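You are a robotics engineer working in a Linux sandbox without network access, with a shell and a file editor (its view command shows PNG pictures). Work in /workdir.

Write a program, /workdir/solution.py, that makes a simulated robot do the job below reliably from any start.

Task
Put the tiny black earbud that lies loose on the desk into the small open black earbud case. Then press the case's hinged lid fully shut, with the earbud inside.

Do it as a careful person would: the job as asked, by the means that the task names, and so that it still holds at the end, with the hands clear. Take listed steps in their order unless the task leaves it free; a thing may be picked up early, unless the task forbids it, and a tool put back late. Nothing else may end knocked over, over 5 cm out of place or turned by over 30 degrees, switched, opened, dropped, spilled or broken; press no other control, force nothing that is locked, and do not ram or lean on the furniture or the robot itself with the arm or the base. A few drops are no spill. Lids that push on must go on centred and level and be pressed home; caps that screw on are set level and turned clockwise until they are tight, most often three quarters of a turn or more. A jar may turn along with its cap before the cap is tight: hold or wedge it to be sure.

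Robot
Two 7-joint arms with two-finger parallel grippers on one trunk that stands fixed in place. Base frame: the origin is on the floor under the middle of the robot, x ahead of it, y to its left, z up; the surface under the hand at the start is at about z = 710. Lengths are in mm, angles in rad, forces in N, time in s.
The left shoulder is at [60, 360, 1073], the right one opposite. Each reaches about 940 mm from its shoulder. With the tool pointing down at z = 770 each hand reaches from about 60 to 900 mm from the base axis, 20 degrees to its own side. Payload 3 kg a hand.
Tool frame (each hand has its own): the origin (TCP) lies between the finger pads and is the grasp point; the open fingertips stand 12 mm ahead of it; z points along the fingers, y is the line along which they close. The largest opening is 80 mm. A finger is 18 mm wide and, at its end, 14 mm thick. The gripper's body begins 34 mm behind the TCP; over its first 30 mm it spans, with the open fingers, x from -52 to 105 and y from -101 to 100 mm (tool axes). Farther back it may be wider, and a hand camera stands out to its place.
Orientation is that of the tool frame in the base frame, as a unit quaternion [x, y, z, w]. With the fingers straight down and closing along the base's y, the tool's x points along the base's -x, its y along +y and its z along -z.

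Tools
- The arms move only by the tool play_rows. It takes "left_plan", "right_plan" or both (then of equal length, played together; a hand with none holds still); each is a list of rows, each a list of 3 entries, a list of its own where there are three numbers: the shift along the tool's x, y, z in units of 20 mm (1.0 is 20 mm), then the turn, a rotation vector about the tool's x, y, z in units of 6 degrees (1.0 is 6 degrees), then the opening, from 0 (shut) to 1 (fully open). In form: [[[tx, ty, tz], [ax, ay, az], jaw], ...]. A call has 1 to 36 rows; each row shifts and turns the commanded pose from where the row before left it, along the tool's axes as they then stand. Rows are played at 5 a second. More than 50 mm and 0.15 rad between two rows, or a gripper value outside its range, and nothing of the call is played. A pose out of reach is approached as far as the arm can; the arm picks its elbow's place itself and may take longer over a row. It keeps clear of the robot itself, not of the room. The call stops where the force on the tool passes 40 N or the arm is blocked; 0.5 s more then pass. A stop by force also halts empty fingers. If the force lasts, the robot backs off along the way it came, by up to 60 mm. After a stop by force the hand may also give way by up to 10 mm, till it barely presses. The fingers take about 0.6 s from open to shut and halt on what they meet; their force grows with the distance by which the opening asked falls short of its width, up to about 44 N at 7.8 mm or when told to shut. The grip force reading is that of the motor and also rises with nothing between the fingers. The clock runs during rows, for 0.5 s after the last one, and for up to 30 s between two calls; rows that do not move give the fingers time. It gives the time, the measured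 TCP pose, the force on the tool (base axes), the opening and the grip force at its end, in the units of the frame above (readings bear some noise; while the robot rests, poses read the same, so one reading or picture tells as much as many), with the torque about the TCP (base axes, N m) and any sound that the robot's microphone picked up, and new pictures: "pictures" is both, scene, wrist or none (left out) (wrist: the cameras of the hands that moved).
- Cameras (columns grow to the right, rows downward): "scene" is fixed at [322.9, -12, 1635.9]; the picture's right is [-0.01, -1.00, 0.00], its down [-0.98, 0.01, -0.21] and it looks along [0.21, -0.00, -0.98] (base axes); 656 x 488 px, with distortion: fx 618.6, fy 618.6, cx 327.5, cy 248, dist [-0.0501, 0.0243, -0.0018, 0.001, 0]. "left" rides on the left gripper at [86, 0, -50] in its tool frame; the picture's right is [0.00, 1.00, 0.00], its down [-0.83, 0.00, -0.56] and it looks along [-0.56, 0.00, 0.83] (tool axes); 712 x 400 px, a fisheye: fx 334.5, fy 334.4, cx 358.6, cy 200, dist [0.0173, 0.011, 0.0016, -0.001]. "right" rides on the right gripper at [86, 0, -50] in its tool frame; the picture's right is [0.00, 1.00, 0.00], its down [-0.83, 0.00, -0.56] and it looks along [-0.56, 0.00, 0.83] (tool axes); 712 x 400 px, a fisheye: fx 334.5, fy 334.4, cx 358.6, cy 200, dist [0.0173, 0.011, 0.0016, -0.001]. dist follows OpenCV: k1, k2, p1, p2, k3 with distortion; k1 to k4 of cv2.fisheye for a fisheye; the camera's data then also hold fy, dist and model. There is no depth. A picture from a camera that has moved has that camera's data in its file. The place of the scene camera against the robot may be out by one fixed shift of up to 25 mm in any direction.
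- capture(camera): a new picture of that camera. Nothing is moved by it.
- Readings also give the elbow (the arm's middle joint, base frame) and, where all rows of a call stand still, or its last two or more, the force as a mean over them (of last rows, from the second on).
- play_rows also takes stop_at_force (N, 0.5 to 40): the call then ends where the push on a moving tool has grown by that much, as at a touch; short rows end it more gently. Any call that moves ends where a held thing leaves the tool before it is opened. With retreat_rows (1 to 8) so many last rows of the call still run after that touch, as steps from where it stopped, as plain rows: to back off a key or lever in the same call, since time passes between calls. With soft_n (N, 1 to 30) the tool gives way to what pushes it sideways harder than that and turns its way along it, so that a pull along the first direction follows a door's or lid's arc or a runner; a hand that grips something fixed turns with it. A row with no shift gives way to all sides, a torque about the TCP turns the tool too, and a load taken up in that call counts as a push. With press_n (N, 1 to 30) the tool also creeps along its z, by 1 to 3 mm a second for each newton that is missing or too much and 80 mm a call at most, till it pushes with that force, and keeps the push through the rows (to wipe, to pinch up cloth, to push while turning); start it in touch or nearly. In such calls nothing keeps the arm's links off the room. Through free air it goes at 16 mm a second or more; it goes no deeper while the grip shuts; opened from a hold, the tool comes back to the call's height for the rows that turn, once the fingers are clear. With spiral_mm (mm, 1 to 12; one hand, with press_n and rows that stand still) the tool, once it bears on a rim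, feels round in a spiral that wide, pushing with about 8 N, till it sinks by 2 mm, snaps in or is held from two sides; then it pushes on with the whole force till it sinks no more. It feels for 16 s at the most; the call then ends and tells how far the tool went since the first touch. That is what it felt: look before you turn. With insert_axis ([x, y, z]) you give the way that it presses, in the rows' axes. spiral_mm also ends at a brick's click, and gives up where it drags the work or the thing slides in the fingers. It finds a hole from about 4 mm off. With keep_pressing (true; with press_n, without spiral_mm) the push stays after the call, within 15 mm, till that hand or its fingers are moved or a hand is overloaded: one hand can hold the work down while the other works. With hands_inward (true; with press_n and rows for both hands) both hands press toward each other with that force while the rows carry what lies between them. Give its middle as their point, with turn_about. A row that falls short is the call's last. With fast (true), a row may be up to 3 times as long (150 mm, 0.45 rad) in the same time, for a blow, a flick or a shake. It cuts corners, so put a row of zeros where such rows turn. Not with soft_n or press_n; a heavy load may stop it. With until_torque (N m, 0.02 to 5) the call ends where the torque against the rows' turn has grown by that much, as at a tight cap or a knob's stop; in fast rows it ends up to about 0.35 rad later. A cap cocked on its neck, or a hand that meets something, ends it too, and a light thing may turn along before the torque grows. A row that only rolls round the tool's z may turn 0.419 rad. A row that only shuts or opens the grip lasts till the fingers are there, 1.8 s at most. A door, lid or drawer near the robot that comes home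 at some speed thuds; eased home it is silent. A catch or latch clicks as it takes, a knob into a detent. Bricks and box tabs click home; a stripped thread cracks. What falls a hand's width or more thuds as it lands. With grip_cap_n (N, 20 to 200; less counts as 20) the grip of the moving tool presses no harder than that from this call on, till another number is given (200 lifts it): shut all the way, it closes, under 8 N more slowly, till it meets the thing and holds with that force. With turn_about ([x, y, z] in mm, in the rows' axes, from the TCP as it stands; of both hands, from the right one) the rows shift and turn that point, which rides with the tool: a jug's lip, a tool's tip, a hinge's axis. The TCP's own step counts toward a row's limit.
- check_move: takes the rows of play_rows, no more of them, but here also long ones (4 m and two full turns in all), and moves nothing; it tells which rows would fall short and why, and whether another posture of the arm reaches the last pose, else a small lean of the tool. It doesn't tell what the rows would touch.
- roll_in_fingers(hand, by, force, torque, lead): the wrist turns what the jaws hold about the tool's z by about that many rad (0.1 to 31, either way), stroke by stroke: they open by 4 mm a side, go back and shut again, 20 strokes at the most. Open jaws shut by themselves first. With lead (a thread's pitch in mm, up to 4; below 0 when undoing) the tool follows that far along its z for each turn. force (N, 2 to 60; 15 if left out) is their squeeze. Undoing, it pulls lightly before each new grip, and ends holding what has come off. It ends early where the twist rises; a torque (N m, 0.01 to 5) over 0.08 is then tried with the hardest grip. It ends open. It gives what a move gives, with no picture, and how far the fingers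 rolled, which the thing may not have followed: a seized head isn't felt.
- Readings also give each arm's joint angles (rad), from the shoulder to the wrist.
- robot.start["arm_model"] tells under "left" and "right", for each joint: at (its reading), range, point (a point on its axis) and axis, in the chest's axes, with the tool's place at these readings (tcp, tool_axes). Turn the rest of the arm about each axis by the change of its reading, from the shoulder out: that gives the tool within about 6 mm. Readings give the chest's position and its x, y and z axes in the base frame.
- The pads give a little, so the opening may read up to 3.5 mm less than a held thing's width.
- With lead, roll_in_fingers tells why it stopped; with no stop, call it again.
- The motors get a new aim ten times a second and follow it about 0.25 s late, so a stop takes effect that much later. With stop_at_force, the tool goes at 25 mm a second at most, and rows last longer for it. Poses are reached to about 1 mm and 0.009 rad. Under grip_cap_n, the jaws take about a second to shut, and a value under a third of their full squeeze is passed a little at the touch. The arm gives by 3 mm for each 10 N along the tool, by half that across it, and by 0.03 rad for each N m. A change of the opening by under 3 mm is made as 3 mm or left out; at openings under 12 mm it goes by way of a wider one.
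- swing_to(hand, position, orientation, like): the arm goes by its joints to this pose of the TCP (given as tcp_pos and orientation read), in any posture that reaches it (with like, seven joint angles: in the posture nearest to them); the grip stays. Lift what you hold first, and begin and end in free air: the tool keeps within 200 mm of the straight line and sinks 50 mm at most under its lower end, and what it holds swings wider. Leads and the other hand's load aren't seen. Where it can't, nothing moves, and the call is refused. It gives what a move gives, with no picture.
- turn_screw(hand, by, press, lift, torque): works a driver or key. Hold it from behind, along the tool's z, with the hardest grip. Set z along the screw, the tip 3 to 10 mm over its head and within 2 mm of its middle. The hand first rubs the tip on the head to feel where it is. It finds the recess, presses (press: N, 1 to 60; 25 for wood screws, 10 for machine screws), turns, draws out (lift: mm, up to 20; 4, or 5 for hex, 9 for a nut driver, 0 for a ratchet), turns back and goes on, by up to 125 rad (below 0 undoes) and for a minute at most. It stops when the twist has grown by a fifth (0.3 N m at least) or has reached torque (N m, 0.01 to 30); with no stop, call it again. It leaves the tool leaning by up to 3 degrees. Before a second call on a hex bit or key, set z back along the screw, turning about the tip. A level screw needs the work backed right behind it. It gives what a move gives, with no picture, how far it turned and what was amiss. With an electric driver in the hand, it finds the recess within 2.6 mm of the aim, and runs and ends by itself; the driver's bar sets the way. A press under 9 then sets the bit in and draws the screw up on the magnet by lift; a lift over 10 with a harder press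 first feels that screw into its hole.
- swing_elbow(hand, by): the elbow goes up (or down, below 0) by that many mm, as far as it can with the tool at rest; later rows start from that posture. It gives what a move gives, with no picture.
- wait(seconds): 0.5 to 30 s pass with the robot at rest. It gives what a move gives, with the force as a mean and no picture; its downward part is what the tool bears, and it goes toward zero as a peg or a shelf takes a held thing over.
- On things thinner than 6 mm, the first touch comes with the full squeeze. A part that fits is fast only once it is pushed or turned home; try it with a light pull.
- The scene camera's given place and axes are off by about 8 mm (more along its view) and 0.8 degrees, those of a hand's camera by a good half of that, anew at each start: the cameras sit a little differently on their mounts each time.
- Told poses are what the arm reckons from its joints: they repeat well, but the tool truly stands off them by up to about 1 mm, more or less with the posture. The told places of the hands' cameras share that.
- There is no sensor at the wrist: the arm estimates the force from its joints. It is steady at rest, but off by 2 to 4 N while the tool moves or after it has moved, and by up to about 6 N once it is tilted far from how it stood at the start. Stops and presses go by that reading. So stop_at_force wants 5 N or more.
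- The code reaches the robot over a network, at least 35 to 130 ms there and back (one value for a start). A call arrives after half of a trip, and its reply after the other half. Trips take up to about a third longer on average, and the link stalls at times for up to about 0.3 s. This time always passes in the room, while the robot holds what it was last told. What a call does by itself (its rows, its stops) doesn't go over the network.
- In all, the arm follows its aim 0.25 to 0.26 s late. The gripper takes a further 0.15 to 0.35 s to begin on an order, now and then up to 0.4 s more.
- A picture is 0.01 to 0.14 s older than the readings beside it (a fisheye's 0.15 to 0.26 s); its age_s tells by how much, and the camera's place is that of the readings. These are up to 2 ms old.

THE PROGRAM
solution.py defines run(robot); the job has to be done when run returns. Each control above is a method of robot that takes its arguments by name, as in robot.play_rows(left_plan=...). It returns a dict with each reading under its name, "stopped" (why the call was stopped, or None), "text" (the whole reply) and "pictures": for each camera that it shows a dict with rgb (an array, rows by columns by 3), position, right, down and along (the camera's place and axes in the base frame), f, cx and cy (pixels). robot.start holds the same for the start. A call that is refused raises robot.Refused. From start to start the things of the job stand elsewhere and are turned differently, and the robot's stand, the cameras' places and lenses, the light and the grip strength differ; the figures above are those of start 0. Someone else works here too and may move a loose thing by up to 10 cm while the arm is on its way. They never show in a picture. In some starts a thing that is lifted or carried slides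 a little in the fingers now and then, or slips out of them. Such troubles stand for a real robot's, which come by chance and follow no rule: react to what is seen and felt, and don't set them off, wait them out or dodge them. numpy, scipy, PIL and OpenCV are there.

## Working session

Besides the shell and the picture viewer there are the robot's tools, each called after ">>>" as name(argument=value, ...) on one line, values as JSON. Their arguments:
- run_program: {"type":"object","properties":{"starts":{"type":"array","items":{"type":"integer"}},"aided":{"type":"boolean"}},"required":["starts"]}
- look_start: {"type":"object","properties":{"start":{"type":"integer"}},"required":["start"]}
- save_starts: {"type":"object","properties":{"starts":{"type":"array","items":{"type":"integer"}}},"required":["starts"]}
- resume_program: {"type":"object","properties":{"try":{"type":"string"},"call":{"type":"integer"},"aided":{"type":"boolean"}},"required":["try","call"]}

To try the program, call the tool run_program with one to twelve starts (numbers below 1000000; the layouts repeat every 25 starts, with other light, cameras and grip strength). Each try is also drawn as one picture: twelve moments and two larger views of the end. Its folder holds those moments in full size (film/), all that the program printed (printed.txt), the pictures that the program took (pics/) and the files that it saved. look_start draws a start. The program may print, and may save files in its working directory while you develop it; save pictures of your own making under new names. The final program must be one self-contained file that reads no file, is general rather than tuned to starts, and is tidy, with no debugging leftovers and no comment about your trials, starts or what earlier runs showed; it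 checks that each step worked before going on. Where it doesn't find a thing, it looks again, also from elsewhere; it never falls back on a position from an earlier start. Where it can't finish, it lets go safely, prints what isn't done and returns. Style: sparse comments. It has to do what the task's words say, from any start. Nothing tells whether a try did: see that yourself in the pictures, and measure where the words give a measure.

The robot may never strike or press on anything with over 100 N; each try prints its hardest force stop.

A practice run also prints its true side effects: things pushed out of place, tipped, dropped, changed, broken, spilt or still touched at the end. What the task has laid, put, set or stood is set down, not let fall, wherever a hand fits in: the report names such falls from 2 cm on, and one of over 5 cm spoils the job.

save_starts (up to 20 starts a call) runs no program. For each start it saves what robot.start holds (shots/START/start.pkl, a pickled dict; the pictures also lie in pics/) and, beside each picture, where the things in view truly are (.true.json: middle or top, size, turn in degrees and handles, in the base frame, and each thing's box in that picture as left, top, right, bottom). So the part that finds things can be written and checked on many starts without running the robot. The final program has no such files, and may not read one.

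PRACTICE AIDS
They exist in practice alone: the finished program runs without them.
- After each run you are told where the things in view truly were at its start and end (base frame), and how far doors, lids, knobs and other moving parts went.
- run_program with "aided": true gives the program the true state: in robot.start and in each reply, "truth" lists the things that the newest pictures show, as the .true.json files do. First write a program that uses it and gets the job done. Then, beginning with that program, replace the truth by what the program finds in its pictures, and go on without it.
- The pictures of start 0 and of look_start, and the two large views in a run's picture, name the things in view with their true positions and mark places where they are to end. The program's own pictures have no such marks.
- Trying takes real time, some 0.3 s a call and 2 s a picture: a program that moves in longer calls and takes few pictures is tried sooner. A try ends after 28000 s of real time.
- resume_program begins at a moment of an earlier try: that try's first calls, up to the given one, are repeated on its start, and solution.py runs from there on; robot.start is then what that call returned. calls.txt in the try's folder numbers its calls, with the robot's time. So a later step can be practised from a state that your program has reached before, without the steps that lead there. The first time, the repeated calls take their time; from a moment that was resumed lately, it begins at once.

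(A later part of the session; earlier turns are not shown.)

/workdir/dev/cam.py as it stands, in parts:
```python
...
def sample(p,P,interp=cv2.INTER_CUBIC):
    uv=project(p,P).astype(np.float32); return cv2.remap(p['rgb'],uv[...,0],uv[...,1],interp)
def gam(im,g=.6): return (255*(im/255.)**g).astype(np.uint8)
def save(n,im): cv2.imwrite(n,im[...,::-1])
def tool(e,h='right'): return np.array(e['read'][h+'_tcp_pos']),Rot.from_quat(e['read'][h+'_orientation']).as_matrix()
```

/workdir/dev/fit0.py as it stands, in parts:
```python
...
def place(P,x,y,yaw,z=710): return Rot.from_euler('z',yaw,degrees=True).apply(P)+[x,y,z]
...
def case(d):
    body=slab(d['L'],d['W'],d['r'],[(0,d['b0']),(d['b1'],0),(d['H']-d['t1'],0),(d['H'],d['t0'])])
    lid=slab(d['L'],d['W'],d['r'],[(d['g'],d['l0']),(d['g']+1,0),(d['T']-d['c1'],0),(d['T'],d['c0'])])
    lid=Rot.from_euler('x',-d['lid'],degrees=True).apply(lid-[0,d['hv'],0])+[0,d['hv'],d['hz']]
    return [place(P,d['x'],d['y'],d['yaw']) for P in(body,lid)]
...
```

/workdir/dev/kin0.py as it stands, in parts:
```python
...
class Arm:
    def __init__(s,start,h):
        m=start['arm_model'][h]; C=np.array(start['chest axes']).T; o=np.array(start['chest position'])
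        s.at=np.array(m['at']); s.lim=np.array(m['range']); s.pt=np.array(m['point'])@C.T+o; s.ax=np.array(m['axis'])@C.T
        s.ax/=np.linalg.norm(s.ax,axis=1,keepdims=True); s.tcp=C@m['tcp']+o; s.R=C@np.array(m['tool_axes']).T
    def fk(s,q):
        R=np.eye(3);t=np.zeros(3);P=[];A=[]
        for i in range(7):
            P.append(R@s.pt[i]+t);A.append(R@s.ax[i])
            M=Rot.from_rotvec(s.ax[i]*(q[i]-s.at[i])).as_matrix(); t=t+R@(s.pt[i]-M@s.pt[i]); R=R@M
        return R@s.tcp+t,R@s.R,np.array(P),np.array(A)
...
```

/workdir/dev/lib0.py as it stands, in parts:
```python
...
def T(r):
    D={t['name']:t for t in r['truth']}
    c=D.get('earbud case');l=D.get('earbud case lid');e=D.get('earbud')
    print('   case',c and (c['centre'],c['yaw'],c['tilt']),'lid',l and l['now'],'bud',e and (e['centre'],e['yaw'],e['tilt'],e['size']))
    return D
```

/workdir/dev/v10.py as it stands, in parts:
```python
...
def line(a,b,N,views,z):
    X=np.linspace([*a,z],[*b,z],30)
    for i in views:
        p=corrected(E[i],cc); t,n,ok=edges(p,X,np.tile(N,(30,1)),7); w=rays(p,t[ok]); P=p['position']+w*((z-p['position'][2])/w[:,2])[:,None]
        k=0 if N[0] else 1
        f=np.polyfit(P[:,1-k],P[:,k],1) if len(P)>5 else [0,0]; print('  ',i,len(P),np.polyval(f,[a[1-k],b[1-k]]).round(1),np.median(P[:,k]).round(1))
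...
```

View /tmp/a.png

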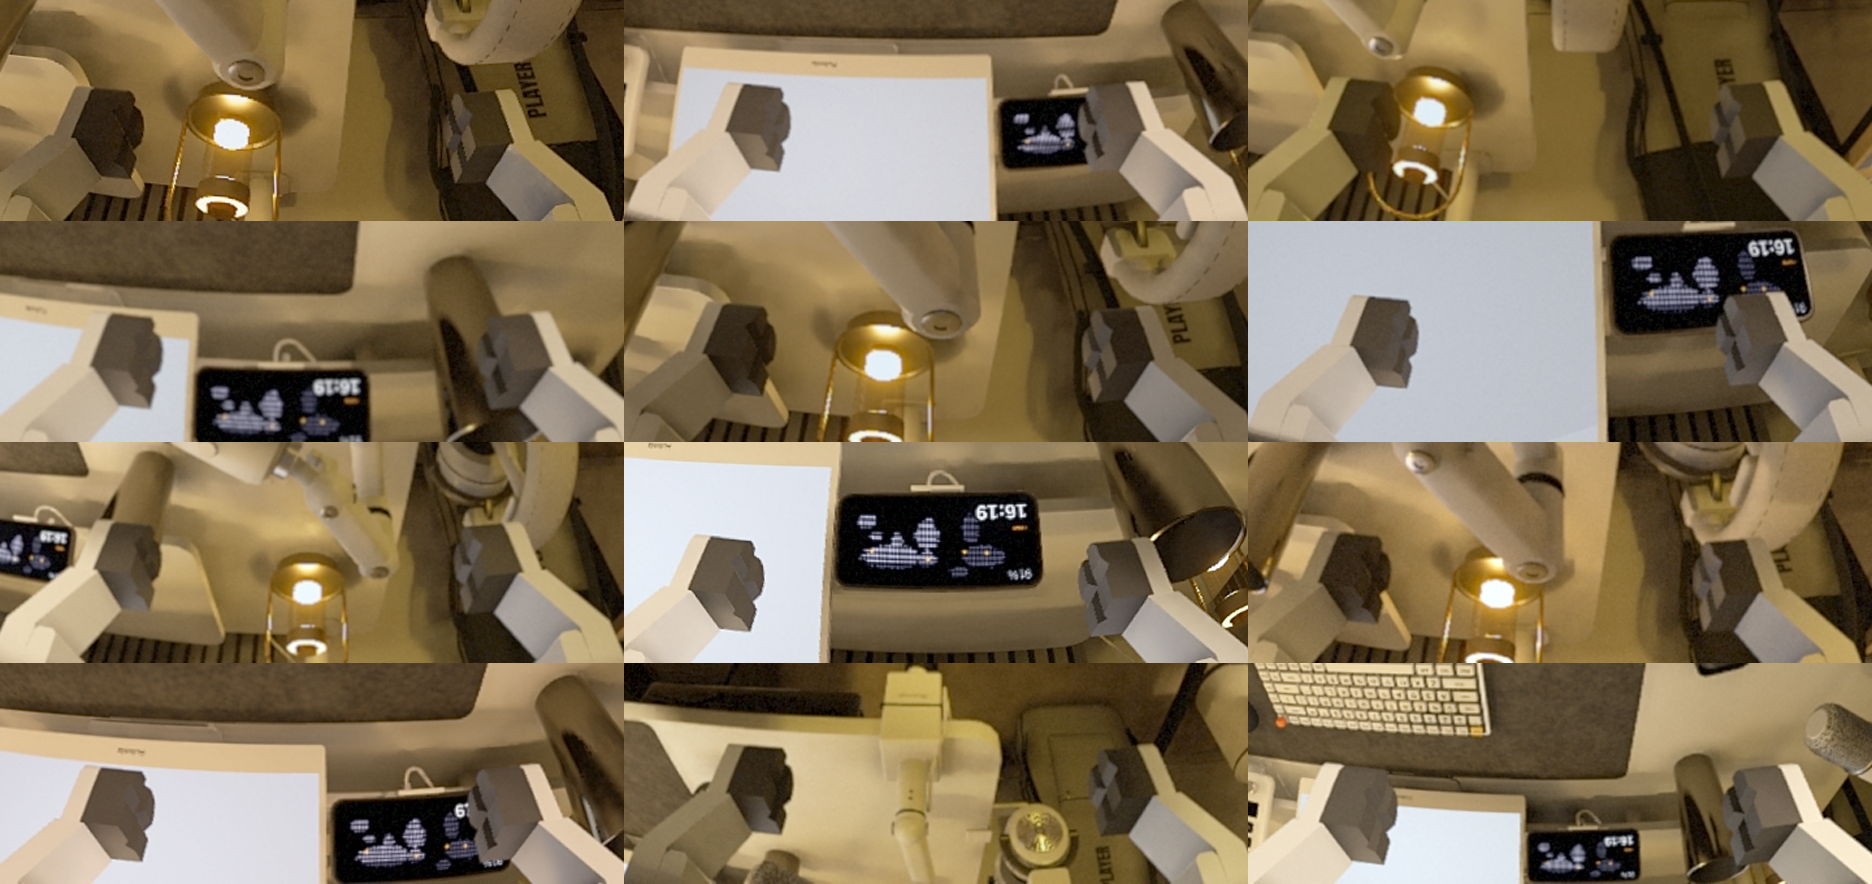

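```bash
cd /workdir/dev; python - <<'E'
import pickle,numpy as np
np.set_printoptions(suppress=True,precision=2,linewidth=150)
from kin0 import *
st=pickle.load(open('../shots/0/start.pkl','rb'))
print(st.keys())
for h in('right','left'):
    a=Arm(st,h); p,R,P,A=a.fk(a.at); print(h,p,'\n',np.c_[P,A,a.lim,a.at])
L=pickle.load(open('log3.pkl','rb'))
for e in L:
    print(e['read']['right_tcp_pos'],e['read']['right_width'],[(t['name'],t['centre'],t.get('yaw'),t.get('tilt'),t.get('foot_top_z')) for t in e['truth'] if t['name'] in('earbud','earbud case')])
print(L[-3]['read']['text'])
E
cat v8.py
```

```text
dict_keys(['stopped', 'text', 'clock', 'left_tcp_pos', 'left_orientation', 'left_ft_force', 'left_ft_torque', 'left_width', 'left_grip_force', 'left_joint angles', 'left_elbow', 'right_tcp_pos', 'right_orientation', 'right_ft_force', 'right_ft_torque', 'right_width', 'right_grip_force', 'right_joint angles', 'right_elbow', 'chest position', 'chest axes', 'pictures', 'arm_model'])
right [ 526.14 -298.11 1014.2 ] 
 [[  59.93 -360.11 1072.9     0.      0.      1.     -2.86    2.86    0.05]
 [  59.93 -360.11 1072.9    -0.05    1.      0.     -1.73    1.73   -0.16]
 [   9.93 -362.6  1384.9    -0.16   -0.01    0.99   -2.86    2.86    0.08]
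 [  90.63 -351.92 1397.9    -0.13    0.99   -0.01    0.1     3.04    2.41]
 [ 438.74 -308.69 1221.2     0.77    0.09   -0.63   -2.86    2.86    0.02]
 [ 438.74 -308.69 1221.2    -0.12    0.99    0.     -0.58    3.12    0.89]
 [ 526.14 -298.11 1114.2     0.      0.     -1.     -3.65    2.08    0.12]]
left [638.46 280.67 973.6 ] 
 [[  60.07  359.89 1072.9     0.      0.     -1.     -2.86    2.86    0.1 ]
 [  60.07  359.89 1072.9     0.1     1.      0.     -1.73    1.73    0.22]
 [ 127.57  353.17 1381.5    -0.21    0.02   -0.98   -2.86    2.86    0.04]
 [ 207.37  342.06 1363.8     0.14    0.99   -0.01    0.1     3.04    2.05]
 [ 551.36  293.29 1180.6    -0.76    0.11    0.64   -2.86    2.86   -0.01]
 [ 551.36  293.29 1180.6     0.14    0.99    0.     -0.58    3.12    0.87]
 [ 638.46  280.67 1073.6    -0.      0.      1.     -3.65    2.08    0.14]]
[530.0, -39.7, 789.9] 80.0 [('earbud', [407.0, -101.0, 716.0], -37.0, 0, [710.0, 722.0]), ('earbud case', [514.0, -100.0, 720.0], -105.0, 0, [710.0, 730.0])]
[530.8, -40.1, 734.9] 80.0 [('earbud', [407.0, -101.0, 716.0], -37.0, 0, [710.0, 722.0]), ('earbud case', [514.0, -100.0, 720.0], -105.0, 0, [710.0, 730.0])]
[530.8, -40.3, 735.0] 2.3 [('earbud', [407.0, -101.0, 716.0], -37.0, 0, [710.0, 722.0]), ('earbud case', [522.0, -70.0, 720.0], -105.0, 0, [710.0, 730.0])]
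[480.3, -85.7, 738.0] 2.3 [('earbud', [407.0, -101.0, 716.0], -37.0, 0, [710.0, 722.0]), ('earbud case', [498.0, -112.0, 723.0], -55.0, 0, [713.0, 733.0])]
[480.6, -84.7, 735.5] 16.3 [('earbud', [407.0, -101.0, 716.0], -37.0, 0, [710.0, 722.0]), ('earbud case', [499.0, -111.0, 722.0], -56.0, 7, [710.0, 734.0])]
[480.9, -84.8, 799.8] 16.3 [('earbud', [407.0, -101.0, 716.0], -37.0, 0, [710.0, 722.0]), ('earbud case', [499.0, -111.0, 722.0], -56.0, 7, [710.0, 734.0])]
[432.2, -114.7, 790.4] 80.0 [('earbud', [407.0, -101.0, 716.0], -37.0, 0, [710.0, 722.0]), ('earbud case', [499.0, -111.0, 722.0], -56.0, 7, [710.0, 734.0])]
[432.1, -115.1, 727.0] 80.0 [('earbud', [407.0, -101.0, 716.0], -37.0, 0, [710.0, 722.0]), ('earbud case', [499.0, -111.0, 722.0], -56.0, 7, [710.0, 734.0])]
[431.9, -114.4, 725.3] 17.5 [('earbud', [432.0, -114.0, 716.0], -29.0, 1, [710.0, 722.0]), ('earbud case', [499.0, -111.0, 722.0], -56.0, 7, [710.0, 734.0])]
[431.8, -115.1, 789.9] 17.5 [('earbud', [432.0, -115.0, 781.0], -29.0, 1, [774.0, 787.0]), ('earbud case', [499.0, -111.0, 722.0], -56.0, 7, [710.0, 734.0])]
[500.2, -111.0, 789.6] 17.5 [('earbud', [498.0, -112.0, 780.0], -55.0, 16, [773.0, 788.0]), ('earbud case', [499.0, -111.0, 722.0], -56.0, 7, [710.0, 734.0])]
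[499.4, -111.2, 744.8] 17.5 [('earbud', [498.0, -112.0, 736.0], -55.0, 16, [728.0, 744.0]), ('earbud case', [499.0, -111.0, 722.0], -56.0, 7, [710.0, 734.0])]
[499.8, -110.9, 737.6] 17.5 [('earbud', [498.0, -112.0, 728.0], -55.0, 16, [721.0, 736.0]), ('earbud case', [499.0, -111.0, 722.0], -56.0, 7, [710.0, 734.0])]
[500.0, -111.1, 732.5] 17.5 [('earbud', [498.0, -112.0, 723.0], -55.0, 16, [716.0, 731.0]), ('earbud case', [499.0, -111.0, 722.0], -56.0, 7, [710.0, 734.0])]
[500.3, -110.8, 732.2] 17.5 [('earbud', [499.0, -112.0, 723.0], -55.0, 15, [715.0, 731.0]), ('earbud case', [499.0, -111.0, 722.0], -56.0, 7, [710.0, 734.0])]
[500.3, -110.8, 732.4] 24.4 [('earbud', [500.0, -111.0, 722.0], -53.0, 7, [715.0, 729.0]), ('earbud case', [499.0, -111.0, 722.0], -56.0, 7, [710.0, 734.0])]
[499.0, -111.4, 788.7] 24.4 [('earbud', [500.0, -111.0, 722.0], -53.0, 7, [715.0, 729.0]), ('earbud case', [499.0, -111.0, 722.0], -56.0, 7, [710.0, 734.0])]
[499.3, -191.2, 899.0] 24.4 [('earbud', [500.0, -111.0, 722.0], -53.0, 7, [715.0, 729.0]), ('earbud case', [499.0, -111.0, 722.0], -56.0, 7, [710.0, 734.0])]
clock: 39.4
left_tcp_pos: [623.7, 180.4, 1011.6]
left_orientation: [0.001, 1.0, 0.0, 0.0]
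left_ft_force: [0.6, -1.0, 1.3]
left_mean force: [0.53, -0.93, 1.29]
left_ft_torque: [-0.05, 0.06, 0.01]
left_width: 80.0
left_grip_force: 0.1
left_joint angles: [0.204, 0.19, 0.11, 1.983, -0.026, 0.969, 0.325]
left_elbow: [196.1, 323.1, 1367.8]
right_tcp_pos: [500.3, -110.8, 732.4]
right_orientation: [-0.292, 0.952, 0.024, 0.084]
right_ft_force: [0.9, 2.3, 0.3]
right_mean force: [0.77, 2.36, 0.39]
right_ft_torque: [-0.34, 0.27, 0.02]
right_width: 24.4
right_grip_force: 0.1
right_joint angles: [-0.049, 0.677, 0.386, 2.269, -1.236, 0.192, 0.857]
right_elbow: [318.8, -341.0, 1270.9]
right joints allow a turn about the tool's z of: [3.142, -4.538]
chest position: [-0.1, 0.0, 1073.0]
chest axes: [[1.0, 0.0, 0.0], [0.0, 1.0, 0.0], [0.0, 0.0, 1.0]]
from fit0 import *
from kin0 import Arm
ims=[]
for s in (14,17):
    st=pickle.load(open(f'../shots/{s}/start.pkl','rb')); p=st['pictures']['scene']
    y,x=np.meshgrid(np.arange(500,-500,-2.),np.arange(400,-200,-2.))
    im=gam(sample(p,np.dstack([x,y,x*0+740])),.4).copy()
    for g in range(-100,400,50): cv2.line(im,(0,(400-g)//2),(500,(400-g)//2),(0,255,0) if g==0 else (0,90,0)); cv2.putText(im,str(g),(0,(400-g)//2),0,.33,(0,255,0))
    ims.append(im)
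top=np.hstack(ims); ims=[]
for s in (23,1):
    st=pickle.load(open(f'../shots/{s}/start.pkl','rb')); p=st['pictures']['scene']; im=gam(p['rgb']).copy()
    for h in('left','right'):
        a=Arm(st,h); t,R,P,A=a.fk(np.array(st[h+'_joint angles']))
        S=[(P[4],55),(P[4]+A[5]*78,55),(P[4]+A[5]*80+(P[3]-P[4])*.3,45),(P[4]+(P[3]-P[4])*.55,60),(P[3]+A[3]*45,62),(P[3]-A[3]*45,62),(t-R[:,2]*245,50),(t-R[:,2]*160,45)]
        for c,r in S:
            uv=project(p,c); rr=r*p['f']/np.linalg.norm(c-p['position']); cv2.circle(im,tuple(uv.astype(int)),int(rr),(0,255,0))
    ims.append(cv2.resize(im,(500,372),interpolation=cv2.INTER_AREA))
save('/tmp/a.png',np.vstack([top,np.hstack(ims)]))
```

```bash
mkdir -p /workdir/src; cd /workdir/src; cat > a_geometry.py <<'E'
"""Put the loose earbud into its open case, then press the lid shut.

Lengths are in mm and angles in degrees. The place of a thing is [x, y, z, yaw], with the lid's
angle added for the case. A hand pose is [x, y, z, yaw, pitch, opening].
"""
import functools

import cv2
import numpy as np
from scipy import ndimage, optimize, signal
from scipy.spatial.transform import Rotation

DESK = 710.0
MAT = 4.0

CASE_HALF = np.array([32.65, 17.65])
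CASE_CORNER, CASE_WALL, CASE_FLOOR, CASE_RIM = 14.0, 2.4, 3.5, 20.0
HINGE = np.array([0.0, 17.2, CASE_RIM])
LID, LID_OPEN = 12.3, 100.0
BUD_RADIUS, BUD_HEIGHT = 9.0, 12.0

ROOMY, TIGHT = 22.0, 7.0  # wanted and least distance from the furniture


class Retry(Exception):
    """A step did not work; look again and start it anew."""


class OutOfReach(Retry):
    """The working hand has no safe way to do a step."""


# ---------------------------------------------------------------- geometry

def unit(v):
    return v / np.linalg.norm(v, axis=-1, keepdims=True)


def wrap(angle, period=360):
    return (angle + period / 2) % period - period / 2


def combine(*choices):
    return np.stack(np.meshgrid(*choices, indexing="ij"), -1).reshape(-1, len(choices)).astype(float)


def turn(axis, angle):
    return Rotation.from_euler(axis, angle, degrees=True).as_matrix()


def to_world(points, place):
    return points @ turn("z", place[3]).T + place[:3]


def to_local(points, place):
    return (points - place[:3]) @ turn("z", place[3])


def attach(poses, place):
    """Poses given in a thing's frame, in the base frame."""
    return np.concatenate([to_world(poses[..., :3], place), poses[..., 3:] + [place[3], 0, 0]], -1)


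def tool_axes(pose):
    yaw, pitch = np.radians(pose[..., 3]), np.radians(pose[..., 4])
    c, s, level, lean = np.cos(yaw), np.sin(yaw), np.cos(pitch), np.sin(pitch)
    columns = ([-c * level, -s * level, lean], [-s, c, 0 * c], [-c * lean, -s * lean, -level])
    return np.stack([np.stack(column, -1) for column in columns], -1)


def shifted(poses, by):
    return poses + np.concatenate([by, np.zeros_like(by)], -1)


def raised(poses, by):
    return poses + [0, 0, by, 0, 0, 0]


def opened(poses, opening):
    return poses * [1, 1, 1, 1, 1, 0] + [0, 0, 0, 0, 0, opening]


def span(a, b):
    """About how far the hand's outer parts go between two poses."""
    return np.linalg.norm((b - a) * [1, 1, 1, 2.5, 3, 0.3], axis=-1)


def between(path, step):
    """Evenly spaced poses along the path or paths, without the first."""
    legs = [np.linspace(a, b, int(span(a, b).max() // step) + 2)[1:] for a, b in zip(path[:-1], path[1:])]
    return np.concatenate(legs)


def box_points(low, high, step):
    points = combine(*(np.linspace(a, b, int((b - a) / step) + 2) for a, b in zip(low, high)))
    return points[((points == low) | (points == high)).any(1)]


def circle(radius, z, count):
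    angle = np.linspace(0, 2 * np.pi, count, endpoint=False)
    return np.c_[radius * np.cos(angle), radius * np.sin(angle), np.full(count, z)]


def box_gap(points, low, high, corner=0.0):
    """Signed distance from a box whose upright edges are rounded."""
    x, y, z = np.moveaxis(np.maximum(np.subtract(low, points), np.subtract(points, high)), -1, 0)
    return edge_gap(edge_gap(x + corner, y + corner) - corner, z)


def rod_gap(points, a, b, radius, far_radius=None):
    length = np.linalg.norm(np.subtract(b, a))
    offset = points - a
    along = offset @ np.subtract(b, a) / length
    across = np.sqrt(np.maximum((offset ** 2).sum(-1) - along ** 2, 0))
    across -= np.interp(along, [0, length], [radius, far_radius or radius])
    return edge_gap(across, np.maximum(-along, along - length))


def edge_gap(a, b):
    return np.hypot(np.maximum(a, 0), np.maximum(b, 0)) + np.minimum(np.maximum(a, b), 0)


def case_gap(points, case):
    gap = np.linalg.norm(points - case[:3], axis=-1) - 75
    near = gap < 30
    local = to_local(points[near], case)
    inner = CASE_HALF - CASE_WALL
    body = np.maximum(box_gap(local, [*-CASE_HALF, 0], [*CASE_HALF, CASE_RIM], CASE_CORNER),
                      -box_gap(local, [*-inner, CASE_FLOOR], [*inner, 99], CASE_CORNER - CASE_WALL))
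    shut = (local - HINGE) @ turn("x", -case[4]) + HINGE
    lid = box_gap(shut, [*-CASE_HALF, CASE_RIM], [*CASE_HALF, CASE_RIM + LID], CASE_CORNER)
    gap[near] = np.minimum(body, lid)
    return gap


def bud_gap(points, bud):
    return rod_gap(points, bud[:3], bud[:3] + [0, 0, BUD_HEIGHT], BUD_RADIUS)


# ---------------------------------------------------------------- the hand's shape, in the tool frame

def marked(points, side):
    """Points with a fourth entry: 1 or -1 on a finger, 0 where they don't move with the jaws."""
    return np.c_[points * [1, side or 1, 1], np.full(len(points), side)]


FINGER_TIP = box_points([-8.75, 0, -4.6], [8.75, 14.3, 12], 4.5)
FINGER_LINK = np.array([(x, 12 + out * 10 + y, -4.6 - back) for x, y, back, out in
                        ((x, y, back, min(back / 16.4, 1)) for x, y, back in
                         box_points([-10.5, -4, 3], [10.5, 4.5, 29], 7))])
FINGERS = np.vstack([marked(part, side) for side in (1, -1) for part in (FINGER_TIP, FINGER_LINK)])
PALM = marked(np.vstack([
    box_points([-21, -102, -118], [21, 102, -34], 17),
    box_points([-53, -17, -85], [-30, 17, -47], 18),
    box_points([72, -15, -85], [106, 15, -50], 18),
    box_points([-22, -92, -160], [22, -45, -118], 24),
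    np.linspace([25, 0, -103], [75, 0, -80], 5),
    circle(33, -95, 10),
    *(circle(45, z, 14) for z in range(-112, -300, -22))]), 0)
HAND = np.vstack([FINGERS, PALM])


def placed(shape, poses):
    axes = np.swapaxes(tool_axes(poses), -1, -2)
    spread = shape[:, 3:] * (poses[..., None, 5:] / 2 * axes[..., 1:2, :])
    return shape[:, :3] @ axes + spread + poses[..., None, :3]


def least(gap, shape, poses):
    """The smallest gap of any point of the shape, for each pose."""
    flat = poses.reshape(-1, 6)
    gaps = [gap(placed(shape, flat[i:i + 200])).min(1) for i in range(0, len(flat), 200)]
    return np.concatenate(gaps or [[]]).reshape(poses.shape[:-1])


def tip_drop(pitch):
    """How far the lowest corner of a finger lies under the TCP."""
    return 12 * np.cos(np.radians(pitch)) + 8.75 * np.abs(np.sin(np.radians(pitch)))


# ---------------------------------------------------------------- the workstation

class Room:
    """The desk and what stands on it, laid out from the near left corner of its mat."""

    FRONT, LEFT, MAT_DEPTH = -4.5, 397.5, 338.5
    MIC = np.array([121.5, 216.5, 149.5])
    MIC_AXIS = np.array([-0.385, -0.894, -0.232])
    CELL = 8.0

    def __init__(self, corner):
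        self.corner = corner
        self.origin = corner[:3] + [-400, -480, -10]
        shape = (135, 150, 85)
        cells = np.moveaxis(np.indices(shape, np.float32), 0, -1) * self.CELL + self.origin
        self.field = np.array([self.furniture(to_local(layer, corner)) for layer in cells], np.float32)

    def furniture(self, p):
        mic, axis = self.MIC, self.MIC_AXIS
        return np.min([
            rod_gap(p, mic + 75 * axis, mic - 65 * axis, 28.5),
            rod_gap(p, mic - 60 * axis, mic - 130 * axis, 20),
            rod_gap(p, [157, 310, 178], [258, 357, 174], 19),  # the microphone's boom
            rod_gap(p, [33, 325, 90], [248, 352, 115], 15),
            rod_gap(p, [33, 325, 0], [33, 325, 110], 20),
            rod_gap(p, [248, 352, 90], [248, 352, 195], 20),
            box_gap(p, [-18, 285, -20], [65, 361, 20]),
            rod_gap(p, [318.5, 98.5, 0], [318.5, 98.5, 172], 31, 42),  # tumbler
            box_gap(p, [160, 385, -20], [255, 570, 192]),  # headset
            box_gap(p, [2, -600, -20], [228, -162, 28]),  # keyboard
            box_gap(p, [342, -900, -20], [800, 22, 165]),  # phone, monitors and their riser
            box_gap(p, [362, -900, -20], [800, 152, 100]),
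            box_gap(p, [447, -900, 220], [800, 158, 700]),
            box_gap(p, [400, 200, -20], [800, 400, 260])], 0)  # lamp

    def gap(self, points):
        cells = np.moveaxis((points - self.origin) / self.CELL, -1, 0)
        return ndimage.map_coordinates(self.field, cells, order=1, mode="nearest", prefilter=False)

    def mat_gap(self, points):
        return box_gap(to_local(points, self.corner), [0, -900, -99], [self.MAT_DEPTH, 0, MAT], 8)

    def ground_gap(self, points):
        """Distance from the desk top, the mat and the robot's own shelf."""
        gap = points[..., 2] - DESK
        low = gap < 60
        shelf = box_gap(points[low], [-500, -900, 0], [185, 900, 742])
        gap[low] = np.min([gap[low], self.mat_gap(points[low]), shelf], 0)
        return gap

    def level(self, points):
        return DESK + MAT * (self.mat_gap(points * [1, 1, 0] + [0, 0, DESK]) < 0)

    def from_edge(self, points):
        local = to_local(points, self.corner)
        return np.minimum(local[..., 0] - self.FRONT, self.LEFT - local[..., 1])

E
cat > c_arm.py <<'E'

# ---------------------------------------------------------------- one arm

class Arm:
    def __init__(self, robot, side):
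        self.robot, self.side = robot, side
        model = robot.start["arm_model"][side]
        chest, origin = np.array(robot.start["chest axes"]), np.array(robot.start["chest position"])
        self.zero, self.limits = np.array(model["at"]), np.array(model["range"])
        self.pivots, self.axes = np.array(model["point"]) @ chest + origin, unit(np.array(model["axis"]) @ chest)
        self.tcp, self.tool = np.array(model["tcp"]) @ chest + origin, (np.array(model["tool_axes"]) @ chest).T
        self.mount = np.zeros(6)
        self.squeezing = False
        self.reply = robot.start
        self.pose = np.zeros(6)
        self.resync()

    def read(self, name):
        return np.array(self.reply[f"{self.side}_{name}"], float)

    def measured(self):
        return self.read("tcp_pos"), Rotation.from_quat(self.read("orientation")).as_matrix()

    def resync(self):
        self.aim = position, axes = self.measured()
        yaw = np.degrees(np.arctan2(-axes[0, 1], axes[1, 1]))
        pitch = np.degrees(np.arctan2(axes[2, 0], -axes[2, 2]))
        self.pose = np.r_[position, self.pose[3] + wrap(yaw - self.pose[3]), pitch, self.read("width")]

    def play(self, poses, hold=0, **options):
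        """One row for each pose. Returns what was heard; a stop raises Retry."""
        poses = list(poses) + [poses[-1]] * hold
        heard = ""
        for first in range(0, len(poses), 36):
            rows = []
            for pose in poses[first:first + 36]:
                (position, axes), self.aim, self.pose = self.aim, (pose[:3], tool_axes(pose)), pose
                twist = Rotation.from_matrix(axes.T @ self.aim[1]).as_rotvec(degrees=True)
                jaw = 0.0 if self.squeezing else float(np.clip(pose[5] / 80, 0, 1))
                rows.append([((pose[:3] - position) @ axes / 20).tolist(), (twist / 6).tolist(), jaw])
            try:
                self.reply = self.robot.play_rows(**{f"{self.side}_plan": rows}, **options)
            except self.robot.Refused as refusal:
                self.resync()
                raise Retry(f"a move was refused: {refusal}")
            heard += " ".join(line for line in self.reply["text"].splitlines() if line.startswith("heard"))
            if self.reply["stopped"] or "now the measured one" in self.reply["text"]:
                self.resync()
                raise Retry(f"the arm stopped: {self.reply['stopped']}")
        return heard

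    def move(self, *path, step=8.0, **options):
        poses = []
        for goal in path:
            start = poses[-1] if poses else self.pose
            if span(start, goal) > 0.01 or not poses:
                poses += [*between([start, goal], step), goal]
        return self.play(poses, **options)

    def squeeze(self):
        self.squeezing = True
        self.play([self.pose], hold=9, grip_cap_n=20)
        self.pose = opened(self.pose, self.read("width"))
        return self.pose[5]

    def release(self, opening):
        self.squeezing = False
        self.play([opened(self.pose, opening)], hold=4)

    def unwrapped(self, strokes):
        """The strokes with their yaw in the turn that suits the last joint."""
        way = np.sign(self.axes[6] @ self.tool[:, 2])
        middle = self.pose[3] + way * np.degrees(self.read("joint angles")[6] - self.limits[6].mean())
        strokes = strokes.copy()
        strokes[..., 3] += middle + wrap(strokes[:, :1, 3] - middle) - strokes[:, :1, 3]
        return strokes

    def chain(self, joints):
        axes, shift = np.tile(np.eye(3), (len(joints), 1, 1)), np.zeros((len(joints), 3))
        pivots, hinges = [], []
        for pivot, axis, angle in zip(self.pivots, self.axes, (joints - self.zero).T):
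            pivots.append(axes @ pivot + shift)
            hinges.append(axes @ axis)
            axes = axes @ Rotation.from_rotvec(np.outer(angle, axis)).as_matrix()
            shift = pivots[-1] - axes @ pivot
        return axes @ self.tcp + shift, axes @ self.tool, np.array(pivots), np.array(hinges)

    def slack(self, room, path):
        """Joint travel (rad) left along paths, moving as the controller does; below 0 where one fails."""
        path = np.concatenate([np.broadcast_to(self.pose, path[:1].shape), path])
        joints = np.tile(self.read("joint angles"), (path.shape[1], 1))
        low, high = self.limits.T.copy()
        low[3] = 0.6  # the arm is stretched out near this elbow angle
        slack = np.ones(len(joints))
        for poses in between(path, 25):
            for _ in range(2):
                tcp, axes, pivots, hinges = self.chain(joints)
                twist = Rotation.from_matrix(tool_axes(poses) @ np.swapaxes(axes, 1, 2)).as_rotvec()
                error = np.c_[(poses[:, :3] - tcp) / 1000, twist]
                jacobian = np.concatenate([np.cross(hinges, tcp - pivots) / 1000, hinges], -1).transpose(1, 2, 0)
                square = jacobian @ np.swapaxes(jacobian, 1, 2) + 1e-5 * np.eye(6)
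                change = (np.swapaxes(jacobian, 1, 2) @ np.linalg.solve(square, error[..., None]))[..., 0]
                joints = joints + np.clip(change, -0.3, 0.3)
            elbow, wrist, side = pivots[3], pivots[4], hinges[5] * 78 * (1 if self.side == "right" else -1)
            links = np.array([wrist, wrist + side, wrist - side, (wrist + elbow) / 2, elbow])
            failed = (room.gap(links).min(0) < 68) | (np.abs(error).max(1) > 0.02)
            slack = np.minimum(slack, np.where(failed, -1, np.minimum(joints - low, high - joints).min(1) - 0.1))
        return slack

E
python - <<'E'
import pickle,numpy as np,sys
sys.path.insert(0,'/workdir/dev')
from cam import *
# where are the lamp and the things behind the desk? ortho views from start pictures
for s in (1,2,8,4):
    st=pickle.load(open(f'/workdir/shots/{s}/start.pkl','rb')); p=st['pictures']['scene']
    off={1:(0,0),2:(-50,-50),8:(50,0),4:(50,-50)}[s]
    y,x=np.meshgrid(np.arange(500,-300,-2.),np.arange(1200,400,-2.))
    im=gam(sample(p,np.dstack([x+off[0],y+off[1],x*0+710])),.6).copy()
    for g in range(400,1200,100): cv2.line(im,(0,(1200-g)//2),(400,(1200-g)//2),(0,120,0)); cv2.putText(im,str(g),(0,(1200-g)//2),0,.33,(0,255,0))
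    for g in range(-300,500,100): cv2.line(im,((500-g)//2,0),((500-g)//2,400),(0,120,0)); cv2.putText(im,str(g),((500-g)//2,10),0,.33,(0,255,0))
    ims=[im] if s==1 else ims+[im]
save('/tmp/a.png',np.hstack(ims))
E
```

```text
(no output)
```

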